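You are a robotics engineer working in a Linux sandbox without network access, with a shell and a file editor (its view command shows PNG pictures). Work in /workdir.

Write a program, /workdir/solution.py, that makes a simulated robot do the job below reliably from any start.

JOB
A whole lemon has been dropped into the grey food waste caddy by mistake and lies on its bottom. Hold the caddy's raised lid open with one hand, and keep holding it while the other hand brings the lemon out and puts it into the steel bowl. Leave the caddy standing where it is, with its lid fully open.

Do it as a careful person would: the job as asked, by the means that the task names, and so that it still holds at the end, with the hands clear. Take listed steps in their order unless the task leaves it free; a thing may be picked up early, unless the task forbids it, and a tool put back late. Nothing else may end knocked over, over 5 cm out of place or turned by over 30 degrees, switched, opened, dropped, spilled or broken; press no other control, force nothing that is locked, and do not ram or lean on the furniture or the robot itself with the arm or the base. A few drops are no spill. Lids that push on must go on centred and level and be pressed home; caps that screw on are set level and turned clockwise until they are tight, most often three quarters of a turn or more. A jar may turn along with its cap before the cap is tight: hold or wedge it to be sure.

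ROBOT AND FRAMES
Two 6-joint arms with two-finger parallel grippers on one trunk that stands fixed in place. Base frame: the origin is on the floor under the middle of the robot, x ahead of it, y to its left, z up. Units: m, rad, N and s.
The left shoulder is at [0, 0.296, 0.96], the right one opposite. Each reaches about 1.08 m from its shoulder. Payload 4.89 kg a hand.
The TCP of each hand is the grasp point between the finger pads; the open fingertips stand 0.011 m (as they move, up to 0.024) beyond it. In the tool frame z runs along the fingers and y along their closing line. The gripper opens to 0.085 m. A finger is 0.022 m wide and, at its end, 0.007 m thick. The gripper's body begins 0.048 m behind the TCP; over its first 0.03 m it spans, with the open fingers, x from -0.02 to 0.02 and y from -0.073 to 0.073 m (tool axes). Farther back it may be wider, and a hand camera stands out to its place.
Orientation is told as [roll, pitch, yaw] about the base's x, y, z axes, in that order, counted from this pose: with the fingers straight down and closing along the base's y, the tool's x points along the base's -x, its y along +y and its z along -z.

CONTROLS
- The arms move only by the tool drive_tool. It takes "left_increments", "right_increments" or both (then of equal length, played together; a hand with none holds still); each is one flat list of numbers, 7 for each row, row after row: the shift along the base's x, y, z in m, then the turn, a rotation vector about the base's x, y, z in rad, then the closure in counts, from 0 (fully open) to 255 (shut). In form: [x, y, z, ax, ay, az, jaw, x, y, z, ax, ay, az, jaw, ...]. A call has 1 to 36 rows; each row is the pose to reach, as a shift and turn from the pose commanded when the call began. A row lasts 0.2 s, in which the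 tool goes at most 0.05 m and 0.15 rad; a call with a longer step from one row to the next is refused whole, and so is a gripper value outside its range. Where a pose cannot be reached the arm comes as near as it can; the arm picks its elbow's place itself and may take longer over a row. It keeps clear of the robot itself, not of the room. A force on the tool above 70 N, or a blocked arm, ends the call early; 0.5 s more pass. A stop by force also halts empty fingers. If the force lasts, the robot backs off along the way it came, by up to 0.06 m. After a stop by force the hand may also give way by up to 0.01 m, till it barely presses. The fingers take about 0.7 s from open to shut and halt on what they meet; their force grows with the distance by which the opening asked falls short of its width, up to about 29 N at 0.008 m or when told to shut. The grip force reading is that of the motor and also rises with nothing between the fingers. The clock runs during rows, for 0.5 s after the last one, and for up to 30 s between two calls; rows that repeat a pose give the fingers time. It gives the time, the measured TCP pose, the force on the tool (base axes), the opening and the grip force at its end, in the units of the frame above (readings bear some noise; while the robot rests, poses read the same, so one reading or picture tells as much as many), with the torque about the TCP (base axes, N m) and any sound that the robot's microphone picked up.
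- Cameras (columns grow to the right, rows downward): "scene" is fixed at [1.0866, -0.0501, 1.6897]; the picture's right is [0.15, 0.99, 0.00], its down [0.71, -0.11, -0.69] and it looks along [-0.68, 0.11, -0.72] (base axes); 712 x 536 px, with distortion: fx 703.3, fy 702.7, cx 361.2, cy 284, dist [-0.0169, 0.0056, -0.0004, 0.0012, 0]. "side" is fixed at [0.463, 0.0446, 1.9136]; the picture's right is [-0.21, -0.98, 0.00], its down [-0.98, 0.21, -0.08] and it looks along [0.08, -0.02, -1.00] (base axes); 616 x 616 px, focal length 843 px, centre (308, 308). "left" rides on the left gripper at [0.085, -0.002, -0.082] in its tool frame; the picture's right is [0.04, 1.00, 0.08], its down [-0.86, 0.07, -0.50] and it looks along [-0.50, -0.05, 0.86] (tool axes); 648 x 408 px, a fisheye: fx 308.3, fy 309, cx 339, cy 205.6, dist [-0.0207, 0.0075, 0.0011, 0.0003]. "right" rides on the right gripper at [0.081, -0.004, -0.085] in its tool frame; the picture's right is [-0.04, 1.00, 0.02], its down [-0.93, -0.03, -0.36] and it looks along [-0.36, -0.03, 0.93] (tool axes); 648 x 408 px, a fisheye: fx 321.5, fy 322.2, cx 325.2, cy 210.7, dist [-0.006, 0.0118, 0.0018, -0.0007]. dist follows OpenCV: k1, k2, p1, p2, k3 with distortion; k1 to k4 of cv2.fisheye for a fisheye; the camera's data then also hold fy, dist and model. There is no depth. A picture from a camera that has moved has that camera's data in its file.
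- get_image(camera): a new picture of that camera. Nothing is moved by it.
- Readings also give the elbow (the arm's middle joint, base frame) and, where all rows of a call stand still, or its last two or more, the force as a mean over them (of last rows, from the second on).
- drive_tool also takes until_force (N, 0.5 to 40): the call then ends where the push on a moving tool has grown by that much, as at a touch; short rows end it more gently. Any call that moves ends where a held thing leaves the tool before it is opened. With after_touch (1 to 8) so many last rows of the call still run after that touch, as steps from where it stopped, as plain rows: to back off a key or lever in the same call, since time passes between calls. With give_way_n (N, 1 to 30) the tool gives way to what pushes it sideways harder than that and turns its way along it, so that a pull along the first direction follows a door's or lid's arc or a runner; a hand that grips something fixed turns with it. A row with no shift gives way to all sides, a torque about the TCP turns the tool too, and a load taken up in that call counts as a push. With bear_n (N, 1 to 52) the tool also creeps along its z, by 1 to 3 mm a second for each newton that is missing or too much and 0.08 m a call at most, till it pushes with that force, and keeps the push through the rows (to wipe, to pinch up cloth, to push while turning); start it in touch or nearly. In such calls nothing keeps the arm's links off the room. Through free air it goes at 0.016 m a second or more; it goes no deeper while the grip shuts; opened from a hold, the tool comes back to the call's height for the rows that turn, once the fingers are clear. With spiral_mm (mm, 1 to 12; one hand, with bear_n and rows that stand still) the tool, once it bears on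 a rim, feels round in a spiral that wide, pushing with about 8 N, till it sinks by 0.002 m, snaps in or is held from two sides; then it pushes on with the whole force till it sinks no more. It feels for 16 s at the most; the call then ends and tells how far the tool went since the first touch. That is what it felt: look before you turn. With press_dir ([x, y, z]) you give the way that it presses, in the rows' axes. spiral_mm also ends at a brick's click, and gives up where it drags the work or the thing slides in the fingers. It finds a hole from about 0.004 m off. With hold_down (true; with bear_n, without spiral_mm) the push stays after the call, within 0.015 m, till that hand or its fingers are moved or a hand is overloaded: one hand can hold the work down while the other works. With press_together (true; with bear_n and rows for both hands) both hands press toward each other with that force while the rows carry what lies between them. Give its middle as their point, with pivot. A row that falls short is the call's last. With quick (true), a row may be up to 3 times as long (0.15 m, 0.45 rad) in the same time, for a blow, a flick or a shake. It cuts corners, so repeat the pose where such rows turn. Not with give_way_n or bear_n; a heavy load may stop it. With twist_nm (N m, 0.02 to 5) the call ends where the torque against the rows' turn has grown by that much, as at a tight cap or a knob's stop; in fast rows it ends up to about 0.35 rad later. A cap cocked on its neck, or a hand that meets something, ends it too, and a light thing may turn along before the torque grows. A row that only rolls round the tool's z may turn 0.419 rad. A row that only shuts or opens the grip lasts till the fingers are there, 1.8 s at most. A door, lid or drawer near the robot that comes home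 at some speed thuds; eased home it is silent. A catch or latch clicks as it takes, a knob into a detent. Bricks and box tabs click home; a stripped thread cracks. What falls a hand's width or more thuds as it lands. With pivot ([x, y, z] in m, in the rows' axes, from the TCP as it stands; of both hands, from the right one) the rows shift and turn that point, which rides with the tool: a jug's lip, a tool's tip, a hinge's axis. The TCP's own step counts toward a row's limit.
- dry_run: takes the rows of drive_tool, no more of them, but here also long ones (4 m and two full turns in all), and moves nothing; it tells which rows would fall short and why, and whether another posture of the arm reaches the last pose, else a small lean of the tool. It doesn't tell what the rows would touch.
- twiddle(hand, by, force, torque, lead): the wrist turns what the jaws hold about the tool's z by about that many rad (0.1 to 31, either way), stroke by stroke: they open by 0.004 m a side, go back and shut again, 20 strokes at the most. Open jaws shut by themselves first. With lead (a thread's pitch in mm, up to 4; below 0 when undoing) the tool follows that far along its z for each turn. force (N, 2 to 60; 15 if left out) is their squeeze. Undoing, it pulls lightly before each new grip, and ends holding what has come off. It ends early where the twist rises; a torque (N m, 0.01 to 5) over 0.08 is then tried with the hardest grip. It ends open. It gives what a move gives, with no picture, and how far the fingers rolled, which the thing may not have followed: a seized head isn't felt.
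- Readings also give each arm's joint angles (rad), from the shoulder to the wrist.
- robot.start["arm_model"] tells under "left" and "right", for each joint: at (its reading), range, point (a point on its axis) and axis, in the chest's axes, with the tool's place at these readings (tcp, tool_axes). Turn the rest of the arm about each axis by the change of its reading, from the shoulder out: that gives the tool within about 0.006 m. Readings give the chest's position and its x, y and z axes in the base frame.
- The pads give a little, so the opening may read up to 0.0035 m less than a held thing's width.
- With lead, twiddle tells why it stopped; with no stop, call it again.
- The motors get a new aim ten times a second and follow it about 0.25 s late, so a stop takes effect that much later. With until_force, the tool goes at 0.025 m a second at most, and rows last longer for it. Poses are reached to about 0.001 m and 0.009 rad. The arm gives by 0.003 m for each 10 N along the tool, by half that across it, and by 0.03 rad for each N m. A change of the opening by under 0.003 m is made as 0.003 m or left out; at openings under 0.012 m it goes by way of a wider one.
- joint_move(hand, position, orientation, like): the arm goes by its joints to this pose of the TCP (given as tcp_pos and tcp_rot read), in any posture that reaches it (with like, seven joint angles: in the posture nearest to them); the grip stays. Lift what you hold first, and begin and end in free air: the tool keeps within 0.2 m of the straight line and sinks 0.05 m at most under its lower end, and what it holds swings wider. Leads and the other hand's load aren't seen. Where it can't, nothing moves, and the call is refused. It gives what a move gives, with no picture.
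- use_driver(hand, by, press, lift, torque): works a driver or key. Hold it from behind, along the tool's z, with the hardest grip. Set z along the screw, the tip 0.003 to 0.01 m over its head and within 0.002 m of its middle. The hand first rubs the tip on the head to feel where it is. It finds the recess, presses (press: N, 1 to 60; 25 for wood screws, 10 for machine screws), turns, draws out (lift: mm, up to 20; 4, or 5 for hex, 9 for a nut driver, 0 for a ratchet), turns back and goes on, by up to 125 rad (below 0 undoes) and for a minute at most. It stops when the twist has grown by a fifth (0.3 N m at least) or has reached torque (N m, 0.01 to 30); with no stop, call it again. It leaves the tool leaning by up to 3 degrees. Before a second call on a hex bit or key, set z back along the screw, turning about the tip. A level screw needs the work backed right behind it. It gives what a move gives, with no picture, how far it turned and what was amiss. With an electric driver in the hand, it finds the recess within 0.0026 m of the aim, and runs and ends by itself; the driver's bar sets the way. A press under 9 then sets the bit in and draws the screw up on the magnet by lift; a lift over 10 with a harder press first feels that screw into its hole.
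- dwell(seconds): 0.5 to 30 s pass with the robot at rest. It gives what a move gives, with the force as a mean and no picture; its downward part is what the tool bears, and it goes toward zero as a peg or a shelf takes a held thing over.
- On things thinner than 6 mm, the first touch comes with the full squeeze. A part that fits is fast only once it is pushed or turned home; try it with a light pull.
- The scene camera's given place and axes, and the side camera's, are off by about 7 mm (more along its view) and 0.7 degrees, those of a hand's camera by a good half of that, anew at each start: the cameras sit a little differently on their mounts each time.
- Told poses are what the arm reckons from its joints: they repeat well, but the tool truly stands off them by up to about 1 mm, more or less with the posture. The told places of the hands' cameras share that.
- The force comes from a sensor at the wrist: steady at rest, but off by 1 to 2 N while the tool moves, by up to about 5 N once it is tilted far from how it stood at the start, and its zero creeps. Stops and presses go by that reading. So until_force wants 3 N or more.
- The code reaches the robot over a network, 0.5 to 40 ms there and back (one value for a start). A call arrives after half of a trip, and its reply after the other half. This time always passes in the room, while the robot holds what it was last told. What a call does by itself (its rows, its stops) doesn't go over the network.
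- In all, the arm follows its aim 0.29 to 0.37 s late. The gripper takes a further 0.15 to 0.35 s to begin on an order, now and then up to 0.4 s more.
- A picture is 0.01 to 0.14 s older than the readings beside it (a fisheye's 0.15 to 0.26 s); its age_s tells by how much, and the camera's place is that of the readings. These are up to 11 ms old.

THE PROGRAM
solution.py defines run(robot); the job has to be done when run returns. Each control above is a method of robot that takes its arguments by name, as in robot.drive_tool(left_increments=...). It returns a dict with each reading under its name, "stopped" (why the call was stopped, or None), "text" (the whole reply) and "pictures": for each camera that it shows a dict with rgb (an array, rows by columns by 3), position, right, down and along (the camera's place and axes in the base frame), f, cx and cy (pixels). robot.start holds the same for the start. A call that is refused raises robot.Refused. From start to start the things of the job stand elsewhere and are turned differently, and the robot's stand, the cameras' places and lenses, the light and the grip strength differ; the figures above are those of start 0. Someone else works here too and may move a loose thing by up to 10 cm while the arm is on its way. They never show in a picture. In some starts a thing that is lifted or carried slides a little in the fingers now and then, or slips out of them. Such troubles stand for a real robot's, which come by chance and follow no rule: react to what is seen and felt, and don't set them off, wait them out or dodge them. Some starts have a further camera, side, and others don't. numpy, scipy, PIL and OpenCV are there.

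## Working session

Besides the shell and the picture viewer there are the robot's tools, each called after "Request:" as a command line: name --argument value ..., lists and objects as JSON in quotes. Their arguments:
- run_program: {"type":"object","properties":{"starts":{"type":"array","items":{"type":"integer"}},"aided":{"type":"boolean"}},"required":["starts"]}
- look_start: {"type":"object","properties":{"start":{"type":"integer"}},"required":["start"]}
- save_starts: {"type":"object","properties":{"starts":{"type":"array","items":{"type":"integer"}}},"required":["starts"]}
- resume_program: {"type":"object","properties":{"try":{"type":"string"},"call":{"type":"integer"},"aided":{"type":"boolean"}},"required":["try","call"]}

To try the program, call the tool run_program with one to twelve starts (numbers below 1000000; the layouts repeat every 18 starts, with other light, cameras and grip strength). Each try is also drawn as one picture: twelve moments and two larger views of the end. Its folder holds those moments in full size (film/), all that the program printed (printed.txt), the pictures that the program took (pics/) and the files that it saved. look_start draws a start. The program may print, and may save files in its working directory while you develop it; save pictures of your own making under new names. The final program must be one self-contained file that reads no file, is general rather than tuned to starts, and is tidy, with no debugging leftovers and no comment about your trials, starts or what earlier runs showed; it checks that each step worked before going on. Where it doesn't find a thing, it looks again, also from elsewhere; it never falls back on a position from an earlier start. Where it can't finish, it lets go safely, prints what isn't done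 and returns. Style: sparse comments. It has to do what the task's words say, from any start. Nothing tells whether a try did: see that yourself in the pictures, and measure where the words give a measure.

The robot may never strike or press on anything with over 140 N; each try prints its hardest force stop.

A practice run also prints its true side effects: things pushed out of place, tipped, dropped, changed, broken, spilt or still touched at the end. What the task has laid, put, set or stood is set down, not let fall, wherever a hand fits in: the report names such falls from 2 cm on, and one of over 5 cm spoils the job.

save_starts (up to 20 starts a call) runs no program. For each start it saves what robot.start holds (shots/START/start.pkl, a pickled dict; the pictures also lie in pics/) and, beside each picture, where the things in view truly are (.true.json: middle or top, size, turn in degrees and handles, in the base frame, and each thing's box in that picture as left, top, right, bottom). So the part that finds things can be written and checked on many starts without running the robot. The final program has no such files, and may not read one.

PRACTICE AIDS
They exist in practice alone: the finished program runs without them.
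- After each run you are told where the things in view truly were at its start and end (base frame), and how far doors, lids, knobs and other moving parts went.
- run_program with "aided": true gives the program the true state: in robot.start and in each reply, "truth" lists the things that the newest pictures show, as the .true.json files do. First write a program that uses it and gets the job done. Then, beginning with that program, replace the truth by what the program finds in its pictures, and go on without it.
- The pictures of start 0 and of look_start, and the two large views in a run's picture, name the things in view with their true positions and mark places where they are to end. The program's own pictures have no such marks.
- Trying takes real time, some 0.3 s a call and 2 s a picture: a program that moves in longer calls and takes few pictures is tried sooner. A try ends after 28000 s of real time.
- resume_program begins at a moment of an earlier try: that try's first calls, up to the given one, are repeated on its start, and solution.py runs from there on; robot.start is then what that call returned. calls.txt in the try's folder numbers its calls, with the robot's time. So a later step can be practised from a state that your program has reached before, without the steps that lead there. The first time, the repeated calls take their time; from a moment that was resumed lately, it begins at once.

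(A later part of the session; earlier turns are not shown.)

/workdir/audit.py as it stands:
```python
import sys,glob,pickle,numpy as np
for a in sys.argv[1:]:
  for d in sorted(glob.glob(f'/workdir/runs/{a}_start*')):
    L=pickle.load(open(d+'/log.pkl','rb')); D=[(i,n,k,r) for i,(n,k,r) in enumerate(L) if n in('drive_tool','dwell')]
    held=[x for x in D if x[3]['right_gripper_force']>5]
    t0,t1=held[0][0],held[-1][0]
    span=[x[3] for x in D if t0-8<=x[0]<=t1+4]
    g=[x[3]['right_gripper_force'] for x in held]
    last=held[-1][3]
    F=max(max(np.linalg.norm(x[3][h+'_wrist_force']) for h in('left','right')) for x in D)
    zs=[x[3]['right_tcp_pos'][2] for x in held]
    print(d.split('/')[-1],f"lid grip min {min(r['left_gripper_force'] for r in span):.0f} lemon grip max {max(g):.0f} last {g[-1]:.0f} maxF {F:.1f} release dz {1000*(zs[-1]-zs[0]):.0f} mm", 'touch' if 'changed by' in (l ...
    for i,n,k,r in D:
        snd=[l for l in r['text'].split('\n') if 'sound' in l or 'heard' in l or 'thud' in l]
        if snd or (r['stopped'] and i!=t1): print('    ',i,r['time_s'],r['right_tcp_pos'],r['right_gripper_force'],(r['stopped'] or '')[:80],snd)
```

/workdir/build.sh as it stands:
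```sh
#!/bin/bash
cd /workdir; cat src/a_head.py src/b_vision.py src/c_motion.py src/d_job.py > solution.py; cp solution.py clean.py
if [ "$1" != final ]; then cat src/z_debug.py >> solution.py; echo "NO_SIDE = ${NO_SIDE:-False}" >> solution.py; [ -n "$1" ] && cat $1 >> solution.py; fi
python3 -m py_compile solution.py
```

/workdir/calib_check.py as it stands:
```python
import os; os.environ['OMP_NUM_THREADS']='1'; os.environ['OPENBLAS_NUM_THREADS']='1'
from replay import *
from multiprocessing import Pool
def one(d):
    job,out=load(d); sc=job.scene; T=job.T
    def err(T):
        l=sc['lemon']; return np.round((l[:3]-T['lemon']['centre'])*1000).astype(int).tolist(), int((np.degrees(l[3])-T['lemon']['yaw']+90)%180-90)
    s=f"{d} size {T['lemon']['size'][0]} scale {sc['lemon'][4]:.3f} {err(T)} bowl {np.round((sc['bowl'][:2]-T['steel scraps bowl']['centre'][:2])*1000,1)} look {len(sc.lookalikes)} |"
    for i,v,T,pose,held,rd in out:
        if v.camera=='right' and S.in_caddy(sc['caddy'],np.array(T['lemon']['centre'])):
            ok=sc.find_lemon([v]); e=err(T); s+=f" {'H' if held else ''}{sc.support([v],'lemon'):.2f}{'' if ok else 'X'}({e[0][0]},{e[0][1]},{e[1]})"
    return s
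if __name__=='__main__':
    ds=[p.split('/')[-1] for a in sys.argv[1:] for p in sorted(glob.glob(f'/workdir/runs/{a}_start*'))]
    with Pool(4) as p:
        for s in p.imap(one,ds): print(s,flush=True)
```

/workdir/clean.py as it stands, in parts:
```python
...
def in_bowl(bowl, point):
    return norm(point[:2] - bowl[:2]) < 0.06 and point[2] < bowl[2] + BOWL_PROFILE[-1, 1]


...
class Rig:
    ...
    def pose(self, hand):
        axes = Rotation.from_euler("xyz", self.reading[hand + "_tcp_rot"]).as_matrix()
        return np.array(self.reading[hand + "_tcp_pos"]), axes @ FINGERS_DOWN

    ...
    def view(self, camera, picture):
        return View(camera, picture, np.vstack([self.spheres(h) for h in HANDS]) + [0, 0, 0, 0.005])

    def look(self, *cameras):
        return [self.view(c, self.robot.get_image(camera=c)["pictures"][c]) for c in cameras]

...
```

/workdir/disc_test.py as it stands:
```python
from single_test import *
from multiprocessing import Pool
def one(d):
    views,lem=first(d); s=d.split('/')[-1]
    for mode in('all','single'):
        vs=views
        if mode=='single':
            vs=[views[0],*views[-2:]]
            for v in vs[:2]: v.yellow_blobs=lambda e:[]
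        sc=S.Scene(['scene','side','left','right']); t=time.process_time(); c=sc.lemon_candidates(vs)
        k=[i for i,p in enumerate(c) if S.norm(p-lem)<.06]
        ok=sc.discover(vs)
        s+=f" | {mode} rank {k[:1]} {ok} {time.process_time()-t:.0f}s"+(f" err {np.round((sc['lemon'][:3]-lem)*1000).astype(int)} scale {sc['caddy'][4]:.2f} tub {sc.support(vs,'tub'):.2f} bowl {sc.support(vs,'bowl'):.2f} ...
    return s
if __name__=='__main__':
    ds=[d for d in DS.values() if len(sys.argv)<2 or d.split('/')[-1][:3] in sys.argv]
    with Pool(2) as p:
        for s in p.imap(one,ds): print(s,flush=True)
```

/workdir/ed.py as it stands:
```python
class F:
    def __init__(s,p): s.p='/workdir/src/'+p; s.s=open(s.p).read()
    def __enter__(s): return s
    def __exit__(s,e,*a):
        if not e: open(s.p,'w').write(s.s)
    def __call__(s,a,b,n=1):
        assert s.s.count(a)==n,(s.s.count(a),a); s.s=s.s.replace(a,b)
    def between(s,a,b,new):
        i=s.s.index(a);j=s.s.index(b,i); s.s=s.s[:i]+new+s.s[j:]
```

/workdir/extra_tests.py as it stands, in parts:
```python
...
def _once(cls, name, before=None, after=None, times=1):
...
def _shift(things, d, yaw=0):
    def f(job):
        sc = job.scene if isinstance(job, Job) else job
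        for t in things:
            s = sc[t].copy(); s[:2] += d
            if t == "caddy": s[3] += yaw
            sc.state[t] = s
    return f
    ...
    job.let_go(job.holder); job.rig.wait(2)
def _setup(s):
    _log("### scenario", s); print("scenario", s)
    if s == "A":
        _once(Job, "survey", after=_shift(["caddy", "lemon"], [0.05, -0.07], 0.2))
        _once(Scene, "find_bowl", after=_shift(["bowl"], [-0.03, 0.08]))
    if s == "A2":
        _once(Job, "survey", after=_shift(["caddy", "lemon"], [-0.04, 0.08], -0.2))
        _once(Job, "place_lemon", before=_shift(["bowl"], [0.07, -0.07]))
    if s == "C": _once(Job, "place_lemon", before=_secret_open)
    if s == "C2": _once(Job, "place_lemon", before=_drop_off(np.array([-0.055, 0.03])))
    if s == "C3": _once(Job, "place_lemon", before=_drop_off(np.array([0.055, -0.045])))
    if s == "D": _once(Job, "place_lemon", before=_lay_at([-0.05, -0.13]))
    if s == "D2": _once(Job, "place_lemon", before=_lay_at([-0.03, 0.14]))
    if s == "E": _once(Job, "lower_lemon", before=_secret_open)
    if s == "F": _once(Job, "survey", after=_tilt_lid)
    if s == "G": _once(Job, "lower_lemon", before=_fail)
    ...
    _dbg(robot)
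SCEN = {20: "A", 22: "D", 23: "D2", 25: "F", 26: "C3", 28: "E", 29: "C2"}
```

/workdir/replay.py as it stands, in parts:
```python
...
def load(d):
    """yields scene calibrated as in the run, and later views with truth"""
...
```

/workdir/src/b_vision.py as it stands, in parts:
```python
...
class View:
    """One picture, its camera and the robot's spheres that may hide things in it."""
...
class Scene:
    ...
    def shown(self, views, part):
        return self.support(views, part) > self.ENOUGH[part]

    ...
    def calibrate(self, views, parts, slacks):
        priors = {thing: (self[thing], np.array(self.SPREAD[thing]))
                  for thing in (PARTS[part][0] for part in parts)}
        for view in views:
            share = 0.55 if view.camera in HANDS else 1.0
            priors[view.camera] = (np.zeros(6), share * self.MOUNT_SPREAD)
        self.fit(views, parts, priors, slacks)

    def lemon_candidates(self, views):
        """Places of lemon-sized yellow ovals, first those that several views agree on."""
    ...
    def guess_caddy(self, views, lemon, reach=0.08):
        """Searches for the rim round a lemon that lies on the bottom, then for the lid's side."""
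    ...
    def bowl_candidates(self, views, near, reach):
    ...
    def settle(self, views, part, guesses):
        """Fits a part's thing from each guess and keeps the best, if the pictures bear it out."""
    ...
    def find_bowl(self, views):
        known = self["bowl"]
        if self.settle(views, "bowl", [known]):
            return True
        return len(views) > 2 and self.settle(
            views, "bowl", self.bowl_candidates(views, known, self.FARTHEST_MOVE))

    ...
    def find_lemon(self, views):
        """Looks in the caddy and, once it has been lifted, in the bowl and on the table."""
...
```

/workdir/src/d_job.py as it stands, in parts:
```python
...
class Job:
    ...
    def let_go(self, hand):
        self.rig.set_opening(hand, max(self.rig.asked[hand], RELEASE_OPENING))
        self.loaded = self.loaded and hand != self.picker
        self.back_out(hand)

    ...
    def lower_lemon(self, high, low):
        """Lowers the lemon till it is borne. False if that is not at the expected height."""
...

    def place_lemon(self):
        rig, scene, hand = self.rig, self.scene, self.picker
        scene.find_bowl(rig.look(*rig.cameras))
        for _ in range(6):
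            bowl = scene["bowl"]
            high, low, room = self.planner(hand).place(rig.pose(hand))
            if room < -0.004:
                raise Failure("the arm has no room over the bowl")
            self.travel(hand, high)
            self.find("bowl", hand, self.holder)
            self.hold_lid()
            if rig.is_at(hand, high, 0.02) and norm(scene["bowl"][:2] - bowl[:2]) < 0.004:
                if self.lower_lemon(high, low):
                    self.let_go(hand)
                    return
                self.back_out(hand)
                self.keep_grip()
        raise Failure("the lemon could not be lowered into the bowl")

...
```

```bash
cd /workdir && python3 - <<'EOF'
from ed import F
with F('b_vision.py') as f:
    f('''        ranked = [(quality ** 2, eye + distance * ray) for _, eye, ray, distance, quality in sights]
''','''        ranked = [(quality ** 2, eye + size * distance * ray)
                  for _, eye, ray, distance, quality in sights for size in (1.05, 1.13, 0.97)]
''')
    f.between('        for place in self.lemon_candidates(views)[:5]:','    def note_lookalikes','''        for place in self.lemon_candidates(views)[:6]:
            self.state.update({view.camera: np.zeros(6) for view in views})
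            self.state["lemon"] = np.array([*place, 0.0, 1.0])
            self.state["caddy"] = self.guess_caddy(views, place)
            self.calibrate(views, ["tub", "lid"], (0.016, 0.016, 0.005, 0))
            if self.shown(views, "tub"):
                bowls = self.bowl_candidates(views, np.array([0.6, 0, self["caddy"][2], 1]), 0.6)
                if self.settle(views, "bowl", bowls) and self.find_lemon(views):
                    return True
        return False

''')
EOF
./build.sh; python3 disc_test.py | sed 's/_start/ /'
```

```text
017 6 | all rank [0] True 6s err [ 4 -6  4] scale 0.94 tub 0.91 bowl 0.93 [0.59 0.1 ] | single rank [0] True 3s err [ 3 -6  3] scale 0.94 tub 0.91 bowl 0.94 [0.59 0.1 ]
017 8 | all rank [0] True 7s err [ 2 -5  4] scale 0.92 tub 0.90 bowl 0.91 [0.54 0.16] | single rank [0] True 3s err [ 1 -5  4] scale 0.92 tub 0.90 bowl 0.91 [0.54 0.16]
017 0 | all rank [0] True 6s err [-1 -6 -2] scale 0.92 tub 0.88 bowl 0.91 [0.62 0.21] | single rank [0] True 3s err [ 0 -8 -8] scale 0.93 tub 0.90 bowl 0.92 [0.62 0.22]
017 10 | all rank [0] True 7s err [-1 -7  1] scale 0.95 tub 0.90 bowl 0.79 [0.59 0.23] | single rank [0] True 3s err [ 0 -8  1] scale 0.94 tub 0.90 bowl 0.78 [0.59 0.24]
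025 20 | all rank [0] True 6s err [ 4 -4 -2] scale 1.06 tub 0.90 bowl 0.89 [0.63 0.23] | single rank [0] True 3s err [ 4 -4 -6] scale 1.07 tub 0.89 bowl 0.84 [0.63 0.23]
020 21 | all rank [0] True 6s err [ 2 -6  1] scale 1.07 tub 0.92 bowl 0.91 [0.58 0.21] | single rank [0] True 3s err [ 2 -7 -2] scale 1.07 tub 0.90 bowl 0.90 [0.58 0.21]
026 22 | all rank [0] True 8s err [ 0 -2 -1] scale 0.96 tub 0.90 bowl 0.88 [0.57 0.4 ] | single rank [0] True 3s err [-1 -4 -5] scale 0.97 tub 0.89 bowl 0.89 [0.57 0.4 ]
025 23 | all rank [0] True 6s err [ 0 -5  0] scale 1.00 tub 0.89 bowl 0.89 [0.63 0.12] | single rank [0] True 3s err [ 0 -5 -3] scale 1.01 tub 0.88 bowl 0.90 [0.63 0.13]
020 24 | all rank [0] True 7s err [-4 -5  6] scale 0.94 tub 0.91 bowl 0.93 [0.58 0.1 ] | single rank [0] True 3s err [-3 -3 10] scale 0.93 tub 0.90 bowl 0.94 [0.58 0.1 ]
025 25 | all rank [0] True 6s err [-2 -6 -1] scale 1.06 tub 0.88 bowl 0.87 [0.57 0.37] | single rank [0] True 3s err [-2 -6 -4] scale 1.06 tub 0.88 bowl 0.88 [0.57 0.37]
026 26 | all rank [0] True 6s err [ 2 -7  1] scale 0.92 tub 0.90 bowl 0.92 [0.54 0.15] | single rank [0] True 3s err [ 1 -5  4] scale 0.91 tub 0.89 bowl 0.92 [0.54 0.15]
020 27 | all rank [0] True 6s err [ 4 -8  3] scale 1.07 tub 0.91 bowl 0.90 [0.67 0.17] | single rank [0] True 3s err [ 4 -9  0] scale 1.07 tub 0.89 bowl 0.90 [0.67 0.18]
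026 28 | all rank [0] True 7s err [-3 -6  3] scale 0.94 tub 0.90 bowl 0.88 [0.59 0.23] | single rank [0] True 3s err [-2 -8 -4] scale 0.95 tub 0.92 bowl 0.89 [0.59 0.24]
025 29 | all rank [0] True 6s err [ 0 -4  2] scale 1.00 tub 0.86 bowl 0.88 [0.57 0.23] | single rank [0] True 3s err [ 0 -6 -5] scale 1.01 tub 0.84 bowl 0.89 [0.57 0.23]
019 30 | all rank [0] True 7s err [ 3 -2 -2] scale 1.01 tub 0.85 bowl 0.85 [0.58 0.14] | single rank [0] True 3s err [ 2 -4 -8] scale 1.01 tub 0.84 bowl 0.86 [0.58 0.15]
019 31 | all rank [0] True 6s err [ 1 -4  9] scale 1.06 tub 0.89 bowl 0.87 [0.59 0.27] | single rank [0] True 3s err [ 3 -9 -3] scale 1.07 tub 0.87 bowl 0.86 [0.6  0.28]
019 32 | all rank [0] True 7s err [-1 -8  2] scale 1.03 tub 0.88 bowl 0.84 [0.55 0.31] | single rank [0] True 3s err [-1 -9 -6] scale 1.05 tub 0.88 bowl 0.84 [0.55 0.32]
027 100 | all rank [0] True 6s err [-1 -5  4] scale 0.95 tub 0.91 bowl 0.87 [0.59 0.23] | single rank [0] True 3s err [ 0 -7 -8] scale 0.96 tub 0.92 bowl 0.88 [0.59 0.24]
027 101 | all rank [0] True 6s err [ 3 -2 -1] scale 1.00 tub 0.90 bowl 0.90 [0.57 0.22] | single rank [0] True 3s err [ 2 -3  0] scale 1.00 tub 0.89 bowl 0.94 [0.57 0.22]
027 102 | all rank [0] True 6s err [ 0 -2  0] scale 1.01 tub 0.93 bowl 0.87 [0.57 0.14] | single rank [0] True 3s err [ 0 -1  0] scale 1.01 tub 0.92 bowl 0.85 [0.57 0.14]
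027 103 | all rank [0] True 6s err [ 1  0 -2] scale 1.06 tub 0.90 bowl 0.84 [0.59 0.27] | single rank [0] True 3s err [ 0 -1 -3] scale 1.05 tub 0.90 bowl 0.82 [0.59 0.27]
027 104 | all rank [0] True 7s err [-4  1  1] scale 1.03 tub 0.88 bowl 0.87 [0.55 0.31] | single rank [0] True 3s err [-3  2  3] scale 1.03 tub 0.86 bowl 0.88 [0.55 0.31]
027 105 | all rank [0] True 6s err [-1 -4  1] scale 0.96 tub 0.91 bowl 0.88 [0.53 0.26] | single rank [0] True 3s err [-1 -4  0] scale 0.97 tub 0.91 bowl 0.87 [0.53 0.27]
027 106 | all rank [0] True 6s err [1 1 3] scale 0.96 tub 0.89 bowl 0.91 [0.58 0.14] | single rank [0] True 3s err [1 1 7] scale 0.95 tub 0.89 bowl 0.92 [0.58 0.14]
027 107 | all rank [0] True 7s err [ 3 -3 -2] scale 0.97 tub 0.90 bowl 0.89 [0.6  0.16] | single rank [0] True 3s err [ 2 -2 -3] scale 0.97 tub 0.91 bowl 0.86 [0.6  0.16]
027 108 | all rank [0] True 6s err [ 2 -4 -1] scale 0.92 tub 0.92 bowl 0.92 [0.62 0.21] | single rank [0] True 3s err [ 1 -7 -2] scale 0.92 tub 0.91 bowl 0.90 [0.62 0.21]
027 109 | all rank [0] True 6s err [ 1 -3 -2] scale 0.96 tub 0.89 bowl 0.90 [0.52 0.25] | single rank [0] True 3s err [  0  -7 -13] scale 0.98 tub 0.89 bowl 0.91 [0.52 0.26]
027 110 | all rank [0] True 6s err [-1 -2 -4] scale 1.06 tub 0.91 bowl 0.87 [0.63 0.23] | single rank [0] True 3s err [-2 -3 -8] scale 1.07 tub 0.88 bowl 0.84 [0.62 0.23]
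027 111 | all rank [0] True 6s err [ 7 -1 -7] scale 1.06 tub 0.94 bowl 0.89 [0.58 0.21] | single rank [0] True 3s err [ 10  -1 -10] scale 1.07 tub 0.93 bowl 0.88 [0.59 0.21]
```

```bash
cd /workdir && python3 calib_check.py 019 | cut -c1-220; NO_SIDE=True ./build.sh; tail -1 solution.py
```

```text
019_start21 size 0.084 scale 0.996 ([1, -4, 2], 3) bowl [-0.6 -0.1] look 12 | 0.92(1,-4,2) 0.93(1,-4,2) 0.89(1,-3,1) 0.83(2,-4,1) H0.69(2,-2,1)
019_start22 size 0.084 scale 0.997 ([0, -3, 1], 2) bowl [-0.5  0.2] look 20 | 0.94(0,-2,1) 0.94(0,-2,1) 0.91(0,-1,-3) 0.91(0,-1,-4) 0.91(0,-2,-4) 0.88(1,-1,-3) H0.78(1,0,-1)
019_start23 size 0.084 scale 1.009 ([0, -3, 0], 4) bowl [1.1 1.1] look 20 | 0.95(-1,-3,2) 0.95(-1,-3,2) 0.93(1,-3,-3) 0.93(1,-3,-3) 0.93(0,-2,-3) 0.90(1,-2,-2) H0.82(1,-2,-5)
019_start24 size 0.084 scale 1.014 ([-1, -3, 0], 3) bowl [-0.1  0.2] look 17 | 0.94(-1,-3,1) 0.94(-1,-3,1) 0.91(0,-2,-4) 0.91(0,-2,-4) 0.92(1,-2,-4) 0.87(1,-2,-4) H0.72(0,-1,-8)
019_start25 size 0.084 scale 0.994 ([0, -4, 0], 2) bowl [-0.1 -0.3] look 18 | 0.93(0,-4,1) 0.93(0,-4,1) 0.91(1,-3,-4) 0.91(1,-2,-4) 0.91(1,-3,-4) 0.90(0,-3,-4) 0.91(1,-3,-4) 0.91(1,-3,-4) 0.91(0,-2,-4) 0.91(1,-2,-4) 0.91
019_start26 size 0.084 scale 1.002 ([0, -4, 1], 2) bowl [-0.1 -0.1] look 5 | 0.96(0,-4,2) 0.95(0,-4,2) 0.92(0,-1,-3) 0.92(0,-2,-3) 0.94(0,-2,-4) 0.93(0,-3,-1) H0.84(0,-3,-14) 0.93(-2,-1,-8) 0.94(-2,-1,-7) 0.94(-4,-3,-9) 
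019_start27 size 0.084 scale 0.997 ([0, -4, 1], 3) bowl [-0.2  0.1] look 14 | 0.92(-1,-4,2) 0.92(-1,-4,2) 0.89(-1,-5,0) 0.84(0,-2,-3) 0.89(0,-2,-4) 0.89(0,-2,-4) 0.83(1,-2,-4) H0.71(0,-1,-3)
019_start28 size 0.084 scale 0.998 ([-1, -4, 0], 4) bowl [-0.4 -1.3] look 25 | 0.94(-1,-4,1) 0.94(-1,-4,1) 0.91(0,-2,-4) 0.91(0,-2,-4) 0.91(0,-2,-4) 0.86(1,-2,-4) H0.70(1,-1,0)
019_start29 size 0.084 scale 1.011 ([0, -4, 1], 3) bowl [-0.4  0. ] look 8 | 0.94(0,-4,2) 0.94(0,-4,2) 0.91(1,-3,-2) 0.90(1,-3,-2) 0.91(1,-3,-2) 0.87(1,-3,-3) H0.76(1,-2,-2)
019_start30 size 0.084 scale 1.020 ([0, -4, 2], 3) bowl [ 0.5 -0.3] look 22 | 0.95(-1,-3,2) 0.95(-1,-3,2) 0.94(0,-2,-3) 0.94(1,-3,-3) 0.93(0,-3,-3) 0.90(1,-1,-4) H0.81(0,0,-10)
019_start31 size 0.084 scale 0.998 ([0, -3, 1], 1) bowl [-0.8  1.1] look 7 | 0.92(0,-3,0) 0.93(0,-3,0) 0.89(0,-4,0) 0.82(1,-3,0) H0.65(2,-2,7)
019_start32 size 0.084 scale 1.013 ([-1, -4, 2], 3) bowl [-0.5 -0.5] look 20 | 0.94(-1,-4,1) 0.94(-1,-4,1) 0.92(1,-2,-4) 0.91(1,-3,-4) 0.92(0,-2,-5) 0.88(0,-2,-5) H0.76(2,-2,-1)
NO_SIDE = True
```

Request:
run_program --starts '[110,218,5242,700261,5255,700275,5259,212,201,5244,200,700265]'

```text
start 110: the program ran to its end; ended at 158 s after 68 calls; force stops 0; side effects: none; picture: runs/032_start110/film.png
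truly, at the start (base frame, m): food waste caddy lid middle [0.678, -0.018, 1.142], turned to 108.0 degrees (shut 0.0, open 108.0); lemon middle [0.674, -0.158, 0.875], turned -92.0 degrees; steel scraps bowl middle [0.627, 0.228, 0.878], turned 107.0 degrees; food waste caddy handle middle [0.677, -0.058, 1.007], turned to -94.0 degrees (shut -94.0, open 94.0)
truly, at the end (base frame, m): food waste caddy lid middle [0.678, -0.016, 1.142], turned to 108.0 degrees (shut 0.0, open 108.0); lemon middle [0.627, 0.206, 0.875], turned -60.0 degrees; steel scraps bowl middle [0.627, 0.228, 0.878], turned 107.0 degrees; food waste caddy handle middle [0.677, -0.056, 1.007], turned to -94.0 degrees (shut -94.0, open 94.0)
truly, parts that move: food waste caddy lid turns from 0 (shut) to 108 (open) degrees: 108 at the start, 107.6 to 108 on the way, 108 at the end; food waste caddy handle turns from -94 (shut) to 94 (open) degrees: -94 at the start, -94 to -94 on the way, -94 at the end

start 218: the program ran to its end; ended at 171 s after 76 calls; force stops 0; side effects: none; picture: runs/032_start218/film.png
truly, at the start (base frame, m): food waste caddy lid middle [0.678, -0.018, 1.142], turned to 108.0 degrees (shut 0.0, open 108.0); lemon middle [0.674, -0.158, 0.875], turned -92.0 degrees; steel scraps bowl middle [0.627, 0.228, 0.878], turned 107.0 degrees; food waste caddy handle middle [0.677, -0.058, 1.007], turned to -94.0 degrees (shut -94.0, open 94.0)
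truly, at the end (base frame, m): food waste caddy lid middle [0.678, -0.014, 1.142], turned to 108.0 degrees (shut 0.0, open 108.0); lemon middle [0.634, 0.218, 0.875], turned -55.0 degrees; steel scraps bowl middle [0.627, 0.228, 0.878], turned 107.0 degrees; food waste caddy handle middle [0.677, -0.054, 1.007], turned to -94.0 degrees (shut -94.0, open 94.0)
truly, parts that move: food waste caddy lid turns from 0 (shut) to 108 (open) degrees: 108 at the start, 107.6 to 108 on the way, 108 at the end; food waste caddy handle turns from -94 (shut) to 94 (open) degrees: -94 at the start, -94 to -94 on the way, -94 at the end
Looking again: the lemon has moved

start 5242: the program ran to its end; ended at 150 s after 69 calls; force stops 0; side effects: none; picture: runs/032_start5242/film.png
truly, at the start (base frame, m): food waste caddy lid middle [0.609, 0.044, 1.105], turned to 108.0 degrees (shut 0.0, open 108.0); lemon middle [0.624, -0.082, 0.866], turned -83.0 degrees; steel scraps bowl middle [0.566, 0.397, 0.869], turned 21.0 degrees; food waste caddy handle middle [0.614, 0.009, 0.983], turned to -94.0 degrees (shut -94.0, open 94.0); food waste caddy middle [0.624, -0.082, 0.925], turned 7.0 degrees
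truly, at the end (base frame, m): food waste caddy lid middle [0.609, 0.048, 1.105], turned to 108.0 degrees (shut 0.0, open 108.0); lemon middle [0.582, 0.404, 0.866], turned 20.0 degrees; steel scraps bowl middle [0.567, 0.397, 0.869], turned 21.0 degrees; food waste caddy handle middle [0.613, 0.013, 0.983], turned to -94.0 degrees (shut -94.0, open 94.0); food waste caddy middle [0.623, -0.078, 0.925], turned 7.0 degrees
truly, parts that move: food waste caddy lid turns from 0 (shut) to 108 (open) degrees: 108 at the start, 108 to 108 on the way, 108 at the end; food waste caddy handle turns from -94 (shut) to 94 (open) degrees: -94 at the start, -94 to -94 on the way, -94 at the end

start 700261: the program ran to its end; ended at 157 s after 69 calls; force stops 0; side effects: none; picture: runs/032_start700261/film.png
truly, at the start (base frame, m): food waste caddy lid middle [0.647, 0.009, 1.14], turned to 108.0 degrees (shut 0.0, open 108.0); lemon middle [0.649, -0.13, 0.875], turned -89.0 degrees; steel scraps bowl middle [0.574, 0.372, 0.878], turned -11.0 degrees; food waste caddy handle middle [0.647, -0.03, 1.006], turned to -94.0 degrees (shut -94.0, open 94.0); food waste caddy middle [0.649, -0.13, 0.943], turned 1.0 degrees
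truly, at the end (base frame, m): food waste caddy lid middle [0.646, 0.014, 1.14], turned to 108.0 degrees (shut 0.0, open 108.0); lemon middle [0.582, 0.395, 0.874], turned -15.0 degrees; steel scraps bowl middle [0.574, 0.372, 0.878], turned -11.0 degrees; food waste caddy handle middle [0.647, -0.025, 1.006], turned to -94.0 degrees (shut -94.0, open 94.0); food waste caddy middle [0.649, -0.125, 0.943], turned 1.0 degrees
truly, parts that move: food waste caddy lid turns from 0 (shut) to 108 (open) degrees: 108 at the start, 107.7 to 108 on the way, 108 at the end; food waste caddy handle turns from -94 (shut) to 94 (open) degrees: -94 at the start, -94 to -94 on the way, -94 at the end

start 5255: the program ran to its end; ended at 156 s after 69 calls; force stops 0; side effects: none; picture: runs/032_start5255/film.png
truly, at the start (base frame, m): food waste caddy lid middle [0.634, -0.114, 1.111], turned to 108.0 degrees (shut 0.0, open 108.0); lemon middle [0.62, -0.241, 0.87], turned -96.0 degrees; steel scraps bowl middle [0.602, 0.16, 0.873], turned -117.0 degrees; food waste caddy handle middle [0.63, -0.149, 0.988], turned to -94.0 degrees (shut -94.0, open 94.0)
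truly, at the end (base frame, m): food waste caddy lid middle [0.634, -0.113, 1.111], turned to 108.0 degrees (shut 0.0, open 108.0); lemon middle [0.622, 0.147, 0.87], turned -61.0 degrees; steel scraps bowl middle [0.602, 0.16, 0.873], turned -117.0 degrees; food waste caddy handle middle [0.631, -0.149, 0.988], turned to -94.0 degrees (shut -94.0, open 94.0)
truly, parts that move: food waste caddy lid turns from 0 (shut) to 108 (open) degrees: 108 at the start, 107.9 to 108 on the way, 108 at the end; food waste caddy handle turns from -94 (shut) to 94 (open) degrees: -94 at the start, -94 to -94 on the way, -94 at the end

start 700275: the program ran to its end; ended at 157 s after 71 calls; force stops 0; side effects: none; picture: runs/032_start700275/film.png
truly, at the start (base frame, m): food waste caddy lid middle [0.678, 0.02, 1.146], turned to 108.0 degrees (shut 0.0, open 108.0); lemon middle [0.692, -0.119, 0.878], turned -84.0 degrees; steel scraps bowl middle [0.578, 0.21, 0.882], turned 101.0 degrees; food waste caddy handle middle [0.682, -0.019, 1.011], turned to -94.0 degrees (shut -94.0, open 94.0)
truly, at the end (base frame, m): food waste caddy lid middle [0.677, 0.024, 1.146], turned to 108.0 degrees (shut 0.0, open 108.0); lemon middle [0.59, 0.207, 0.878], turned -50.0 degrees; steel scraps bowl middle [0.578, 0.21, 0.882], turned 101.0 degrees; food waste caddy handle middle [0.681, -0.015, 1.011], turned to -94.0 degrees (shut -94.0, open 94.0)
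truly, parts that move: food waste caddy lid turns from 0 (shut) to 108 (open) degrees: 108 at the start, 107.4 to 108 on the way, 108 at the end; food waste caddy handle turns from -94 (shut) to 94 (open) degrees: -94 at the start, -94 to -94 on the way, -94 at the end
Looking again: the lemon has moved

start 5259: the program ran to its end; ended at 151 s after 68 calls; force stops 0; side effects: none; picture: runs/032_start5259/film.png
truly, at the start (base frame, m): food waste caddy lid middle [0.678, 0.02, 1.146], turned to 108.0 degrees (shut 0.0, open 108.0); lemon middle [0.692, -0.119, 0.878], turned -84.0 degrees; steel scraps bowl middle [0.578, 0.21, 0.882], turned 101.0 degrees; food waste caddy handle middle [0.682, -0.019, 1.011], turned to -94.0 degrees (shut -94.0, open 94.0); food waste caddy middle [0.692, -0.119, 0.947], turned 6.0 degrees
truly, at the end (base frame, m): food waste caddy lid middle [0.677, 0.023, 1.146], turned to 108.0 degrees (shut 0.0, open 108.0); lemon middle [0.607, 0.207, 0.878], turned -71.0 degrees; steel scraps bowl middle [0.578, 0.21, 0.882], turned 101.0 degrees; food waste caddy handle middle [0.682, -0.016, 1.011], turned to -94.0 degrees (shut -94.0, open 94.0); food waste caddy middle [0.692, -0.116, 0.947], turned 6.0 degrees
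truly, parts that move: food waste caddy lid turns from 0 (shut) to 108 (open) degrees: 108 at the start, 107.2 to 108 on the way, 108 at the end; food waste caddy handle turns from -94 (shut) to 94 (open) degrees: -94 at the start, -94 to -94 on the way, -94 at the end

start 212: the program ran to its end; ended at 158 s after 69 calls; force stops 0; side effects: none; picture: runs/032_start212/film.png
truly, at the start (base frame, m): food waste caddy lid middle [0.586, -0.043, 1.129], turned to 108.0 degrees (shut 0.0, open 108.0); lemon middle [0.578, -0.179, 0.87], turned -94.0 degrees; steel scraps bowl middle [0.551, 0.314, 0.874], turned -48.0 degrees; food waste caddy handle middle [0.584, -0.081, 0.998], turned to -94.0 degrees (shut -94.0, open 94.0); food waste caddy middle [0.578, -0.179, 0.936], turned -4.0 degrees
truly, at the end (base frame, m): food waste caddy lid middle [0.586, -0.041, 1.129], turned to 108.0 degrees (shut 0.0, open 108.0); lemon middle [0.547, 0.292, 0.871], turned -74.0 degrees; steel scraps bowl middle [0.551, 0.313, 0.874], turned -48.0 degrees; food waste caddy handle middle [0.584, -0.079, 0.998], turned to -94.0 degrees (shut -94.0, open 94.0); food waste caddy middle [0.578, -0.177, 0.936], turned -4.0 degrees
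truly, parts that move: food waste caddy lid turns from 0 (shut) to 108 (open) degrees: 108 at the start, 107.5 to 108 on the way, 108 at the end; food waste caddy handle turns from -94 (shut) to 94 (open) degrees: -94 at the start, -94 to -94 on the way, -94 at the end

start 201: the program ran to its end; ended at 152 s after 69 calls; force stops 0; side effects: none; picture: runs/032_start201/film.png
truly, at the start (base frame, m): food waste caddy lid middle [0.678, 0.02, 1.146], turned to 108.0 degrees (shut 0.0, open 108.0); lemon middle [0.692, -0.119, 0.878], turned -84.0 degrees; steel scraps bowl middle [0.578, 0.21, 0.882], turned 101.0 degrees; food waste caddy handle middle [0.682, -0.019, 1.011], turned to -94.0 degrees (shut -94.0, open 94.0)
truly, at the end (base frame, m): food waste caddy lid middle [0.678, 0.022, 1.146], turned to 108.0 degrees (shut 0.0, open 108.0); lemon middle [0.591, 0.201, 0.878], turned -51.0 degrees; steel scraps bowl middle [0.578, 0.21, 0.882], turned 101.0 degrees; food waste caddy handle middle [0.682, -0.017, 1.011], turned to -94.0 degrees (shut -94.0, open 94.0)
truly, parts that move: food waste caddy lid turns from 0 (shut) to 108 (open) degrees: 108 at the start, 107.3 to 108 on the way, 108 at the end; food waste caddy handle turns from -94 (shut) to 94 (open) degrees: -94 at the start, -94 to -94 on the way, -94 at the end

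start 5244: the program ran to its end; ended at 240 s after 93 calls; force stops 0; side effects: none; picture: runs/032_start5244/film.png
truly, at the start (base frame, m): food waste caddy lid middle [0.636, -0.087, 1.103], turned to 108.0 degrees (shut 0.0, open 108.0); lemon middle [0.625, -0.211, 0.87], turned -95.0 degrees; steel scraps bowl middle [0.585, 0.098, 0.873], turned -168.0 degrees; food waste caddy handle middle [0.633, -0.122, 0.983], turned to -94.0 degrees (shut -94.0, open 94.0)
truly, at the end (base frame, m): food waste caddy lid middle [0.636, -0.087, 1.103], turned to 108.0 degrees (shut 0.0, open 108.0); lemon middle [0.598, 0.088, 0.87], turned -32.0 degrees; steel scraps bowl middle [0.585, 0.098, 0.873], turned -168.0 degrees; food waste caddy handle middle [0.633, -0.122, 0.983], turned to -94.0 degrees (shut -94.0, open 94.0)
truly, parts that move: food waste caddy lid turns from 0 (shut) to 108 (open) degrees: 108 at the start, 107.6 to 108 on the way, 108 at the end; food waste caddy handle turns from -94 (shut) to 94 (open) degrees: -94 at the start, -94 to -94 on the way, -94 at the end
Looking again: the lemon has moved
Looking again: the lemon needs a squarer grip

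start 200: the program ran to its end; ended at 153 s after 68 calls; force stops 0; side effects: none; picture: runs/032_start200/film.png
truly, at the start (base frame, m): food waste caddy lid middle [0.678, -0.018, 1.142], turned to 108.0 degrees (shut 0.0, open 108.0); lemon middle [0.674, -0.158, 0.875], turned -92.0 degrees; steel scraps bowl middle [0.627, 0.228, 0.878], turned 107.0 degrees; food waste caddy handle middle [0.677, -0.058, 1.007], turned to -94.0 degrees (shut -94.0, open 94.0)
truly, at the end (base frame, m): food waste caddy lid middle [0.678, -0.016, 1.142], turned to 108.0 degrees (shut 0.0, open 108.0); lemon middle [0.644, 0.218, 0.875], turned -68.0 degrees; steel scraps bowl middle [0.628, 0.228, 0.878], turned 106.0 degrees; food waste caddy handle middle [0.677, -0.056, 1.007], turned to -94.0 degrees (shut -94.0, open 94.0)
truly, parts that move: food waste caddy lid turns from 0 (shut) to 108 (open) degrees: 108 at the start, 107.7 to 108 on the way, 108 at the end; food waste caddy handle turns from -94 (shut) to 94 (open) degrees: -94 at the start, -94 to -94 on the way, -94 at the end

start 700265: the program ran to its end; ended at 153 s after 69 calls; force stops 0; side effects: none; picture: runs/032_start700265/film.png
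truly, at the start (base frame, m): food waste caddy lid middle [0.628, -0.019, 1.113], turned to 108.0 degrees (shut 0.0, open 108.0); lemon middle [0.633, -0.15, 0.863], turned -88.0 degrees; steel scraps bowl middle [0.568, 0.227, 0.867], turned 30.0 degrees; food waste caddy handle middle [0.629, -0.055, 0.986], turned to -94.0 degrees (shut -94.0, open 94.0)
truly, at the end (base frame, m): food waste caddy lid middle [0.627, -0.017, 1.113], turned to 108.0 degrees (shut 0.0, open 108.0); lemon middle [0.581, 0.209, 0.864], turned -36.0 degrees; steel scraps bowl middle [0.569, 0.226, 0.867], turned 30.0 degrees; food waste caddy handle middle [0.629, -0.054, 0.986], turned to -94.0 degrees (shut -94.0, open 94.0)
truly, parts that move: food waste caddy lid turns from 0 (shut) to 108 (open) degrees: 108 at the start, 107.7 to 108 on the way, 108 at the end; food waste caddy handle turns from -94 (shut) to 94 (open) degrees: -94 at the start, -94 to -94 on the way, -94 at the end
```

```bash
cd /workdir && python3 audit.py 032; grep -H "False\|None right\|None left" runs/032_start*/log.txt | grep -v calibrate | cut -c10-200; echo; for d in runs/032_start* runs/027_start*; do echo -n "${d:5} "; grep "pick \|place " $d/log.txt | awk '{printf "%s %s %s | ", $1,$2,$NF}'; grep "True lid" $d/log.txt | sed 's/.*, //'; done
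```

```text
032_start110 lid grip min 18 lemon grip max 15 last 15 maxF 3.0 release dz 5 mm touch
032_start200 lid grip min 28 lemon grip max 15 last 13 maxF 3.9 release dz 6 mm touch
032_start201 lid grip min 24 lemon grip max 18 last 18 maxF 3.5 release dz 1 mm touch
032_start212 lid grip min 19 lemon grip max 16 last 14 maxF 3.2 release dz 7 mm touch
032_start218 lid grip min 21 lemon grip max 23 last 23 maxF 3.5 release dz 3 mm touch
032_start5242 lid grip min 16 lemon grip max 16 last 15 maxF 3.0 release dz 7 mm touch
032_start5244 lid grip min 21 lemon grip max 16 last 16 maxF 3.6 release dz 5 mm touch
032_start5255 lid grip min 16 lemon grip max 17 last 17 maxF 3.5 release dz 5 mm touch
032_start5259 lid grip min 23 lemon grip max 14 last 14 maxF 4.1 release dz 5 mm touch
032_start700261 lid grip min 23 lemon grip max 19 last 18 maxF 5.2 release dz 12 mm touch
032_start700265 lid grip min 17 lemon grip max 21 last 21 maxF 4.1 release dz 9 mm touch
032_start700275 lid grip min 27 lemon grip max 16 last 16 maxF 4.9 release dz 2 mm touch

032_start110 pick 3.9s 0.0110) | place 2.0s 0.0081) | 1.8859] scene:0.86 right:0.91 left:0.79
032_start200 pick 4.6s 0.0110) | place 2.0s 0.0078) | 1.8889] scene:0.82 right:0.85 left:0.67
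032_start201 pick 3.7s 0.0110) | place 2.1s 0.0086) | 1.8848] scene:0.85 right:0.78 left:0.84
032_start212 pick 4.9s 0.0110) | place 2.7s 0.0097) | 1.8844] scene:0.74 right:0.86 left:0.84
032_start218 pick 3.5s 0.0110) | pick 4.3s 0.0110) | place 2.3s 0.0077) | 1.8948] scene:0.89 right:0.84 left:0.71
032_start5242 pick 4.6s 0.0071) | place 2.8s 0.0082) | 1.8855] scene:0.86 right:0.91 left:0.79
032_start5244 pick 14.5s 0.0110) | pick 14.9s 0.0102) | pick 5.1s 0.0110) | place 2.3s 0.0059) | 1.8872] scene:0.93 right:0.83 left:0.75
032_start5255 pick 4.1s 0.0076) | place 3.0s 0.0084) | 1.8881] scene:0.86 right:0.94 left:0.82
032_start5259 pick 3.9s 0.0110) | place 2.0s 0.0083) | 1.8872] scene:0.83 right:0.87 left:0.69
032_start700261 pick 4.2s 0.0110) | place 1.9s 0.0102) | 1.8887] scene:0.85 right:0.93 left:0.60
032_start700265 pick 4.9s 0.0094) | place 1.8s 0.0078) | 1.8873] scene:0.89 right:0.89 left:0.82
032_start700275 pick 3.8s 0.0110) | pick 5.2s 0.0110) | place 2.3s 0.0084) | 1.8898] scene:0.83 right:0.85 left:0.64
027_start100 pick 9.5s 0.0110) | pick 3.4s 0.0110) | place 1.3s 0.0106) | 1.888] scene:0.78 right:0.88 left:0.83 side:0.88
027_start101 pick 3.7s 0.0095) | place 1.4s 0.0076) | 1.8893] scene:0.78 right:0.90 left:0.80 side:0.86
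027_start102 pick 3.4s 0.0103) | place 1.6s 0.0088) | 1.8889] scene:0.76 right:0.79 left:0.82 side:0.86
027_start103 pick 3.0s 0.0110) | pick 3.4s 0.0111) | place 1.5s 0.0089) | 1.8806] scene:0.82 right:0.88 left:0.60 side:0.88
027_start104 pick 3.5s 0.0110) | place 1.9s 0.0102) | 1.8901] scene:0.80 right:0.91 left:0.66 side:0.91
027_start105 pick 3.6s 0.0068) | place 2.2s 0.0107) | 1.8834] scene:0.87 right:0.88 left:0.64 side:0.85
027_start106 pick 3.6s 0.0067) | place 1.7s 0.0049) | 1.887] scene:0.78 right:0.91 left:0.75 side:0.81
027_start107 pick 3.7s 0.0076) | place 2.0s 0.0085) | 1.8909] scene:0.74 right:0.84 left:0.83 side:0.89
027_start108 pick 10.1s 0.0110) | pick 3.7s 0.0097) | place 1.7s 0.0072) | 1.895] scene:0.87 right:0.92 left:0.70 side:0.92
027_start109 pick 3.2s 0.0064) | pick 3.8s 0.0063) | place 1.6s 0.0101) | 1.8881] scene:0.91 right:0.88 left:0.65 side:0.76
027_start110 pick 3.0s 0.0110) | place 1.4s 0.0081) | 1.8862] scene:0.87 right:0.92 left:0.76 side:0.85
027_start111 pick 3.4s 0.0110) | place 1.3s 0.0084) | 1.8889] scene:0.87 right:0.78 left:0.74 side:0.90
```

```bash
cd /workdir && python3 - <<'EOF'
import glob,pickle,numpy as np
for d in sorted(glob.glob('runs/027_*')+glob.glob('runs/032_*')):
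    L=pickle.load(open(d+'/log.pkl','rb')); seq=[];j=None;lid=max((r.get('left_gripper_force',0),r.get('left_opening')) for n,k,r in L if 'left_opening' in r)
    for n,k,r in L:
        if 'right_increments' in k:
            jj=k['right_increments'][-1]
            if jj!=j and jj>70: seq.append(f"{85*(1-jj/255):.1f}:{1000*r['right_opening']:.1f}:{r['right_gripper_force']:.0f}")
            j=jj
    print(d[5:],lid,*seq)
EOF
```

```text
027_start100 (19.2, 0.0116) 59.7:62.8:11 56.7:62.0:17 59.3:59.2:0 54.0:56.0:4 50.0:54.3:15
027_start101 (25.0, 0.0121) 59.0:59.2:0 54.0:55.3:2 49.3:53.3:13
027_start102 (19.5, 0.0118) 59.3:59.2:1 54.0:55.9:4 50.0:54.8:13
027_start103 (31.5, 0.0128) 59.0:59.2:0 53.7:54.8:6 50.3:53.7:13
027_start104 (18.6, 0.0124) 59.3:59.2:0 54.0:56.0:4 49.7:54.4:12 46.7:53.6:21
027_start105 (22.1, 0.0116) 59.3:59.2:0 54.0:55.3:2 49.3:53.6:12 46.3:53.2:18
027_start106 (26.5, 0.0115) 59.0:59.2:0 54.0:55.2:2 49.3:53.1:14
027_start107 (19.6, 0.0115) 59.3:59.2:0 54.0:56.3:4 49.7:55.3:12 46.7:54.7:17
027_start108 (23.6, 0.0112) 60.0:63.6:11 57.0:63.2:18 59.3:59.8:0 54.0:55.1:4 49.7:54.1:13 46.7:53.0:20
027_start109 (42.4, 0.0117) 59.3:59.2:0 54.0:56.1:0 48.7:52.8:20
027_start110 (18.6, 0.013) 59.3:59.0:0 54.0:56.2:4 50.0:54.0:14
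027_start111 (17.3, 0.0128) 59.3:59.2:0 54.0:55.7:4 49.7:54.1:15
032_start110 (18.7, 0.013) 59.0:59.0:0 54.0:56.2:3 49.3:54.4:15
032_start200 (29.0, 0.0127) 59.0:59.2:0 53.7:56.0:5 50.0:54.5:15
032_start201 (25.5, 0.0127) 59.3:59.5:1 54.3:55.5:3 49.7:54.0:11 46.7:53.2:18
032_start212 (20.0, 0.0122) 59.3:59.0:0 54.0:56.2:4 49.7:54.4:10 46.7:54.0:16
032_start218 (22.3, 0.0129) 59.3:59.1:0 54.0:55.5:4 49.7:54.0:12 46.7:53.1:22
032_start5242 (17.3, 0.0116) 59.3:59.2:0 54.0:56.1:4 49.7:54.7:13 46.7:54.4:16
032_start5244 (22.5, 0.0112) 59.7:63.2:12 56.7:62.4:14 59.0:59.3:0 54.0:54.9:1 49.0:53.3:11 46.0:52.5:16
032_start5255 (16.6, 0.0116) 59.3:59.2:0 54.0:56.4:5 50.0:55.1:12 47.0:54.7:16
032_start5259 (24.6, 0.0128) 59.0:59.2:0 54.0:55.6:6 50.3:54.0:14
032_start700261 (24.3, 0.0127) 59.0:59.2:0 54.0:55.6:3 49.7:54.3:13 46.7:54.0:19
032_start700265 (17.7, 0.012) 59.0:59.2:0 54.0:56.0:5 50.0:54.8:13 47.0:53.6:21
032_start700275 (27.9, 0.0129) 59.3:59.2:0 54.0:55.8:4 49.7:54.1:16
```

```bash
cd /workdir && python3 - <<'EOF'
from ed import F
with F('d_job.py') as f:
    f('''                if self.lower_lemon(high, low):
                    self.let_go(hand)''','''                if self.lower_lemon(high, low) and self.hand_is_in_bowl():
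                    self.let_go(hand)''')
    f('''    def place_lemon(self):
''','''    def hand_is_in_bowl(self):
        self.scene.find_bowl(self.rig.look(*self.rig.cameras))
        return in_bowl(self.scene["bowl"], self.rig.pose(self.picker)[0])

    def place_lemon(self):
''')
s=open('extra_tests.py').read()
s=s.replace('''def _setup(s):''','''def _shift_views(count, d):
    f = View.__init__; n = [0]
    def g(self, *a):
        f(self, *a); n[0] += 1
        if n[0] <= count: self.origin = self.origin + d
    View.__init__ = g
def _late_bowl():
    find, n = Job.find, [0]
    _once(Scene, "find_bowl", after=_shift(["bowl"], [0.0, 0.05]))
    def g(self, thing, *a):
        n[0] += thing == "bowl"
        if thing != "bowl" or n[0] > 1: return find(self, thing, *a)
    Job.find = g
def _setup(s):''')
s=s.replace('''    if s == "C": ''','''    if s == "H": _shift_views(3, np.array([0.04, 0.08, 0]))
    if s == "H2": _shift_views(5, np.array([-0.03, -0.09, 0]))
    if s == "B": _late_bowl()
    if s == "C": ''')
s=s[:s.index('SCEN = {20')]+'SCEN = {20: "A", 21: "A2", 22: "H", 23: "H2", 24: "C", 25: "G", 27: "B", 28: "E"}\n'
open('extra_tests.py','w').write(s)
EOF
NO_SIDE=True ./build.sh extra_tests.py
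```

```text
(no output)
```

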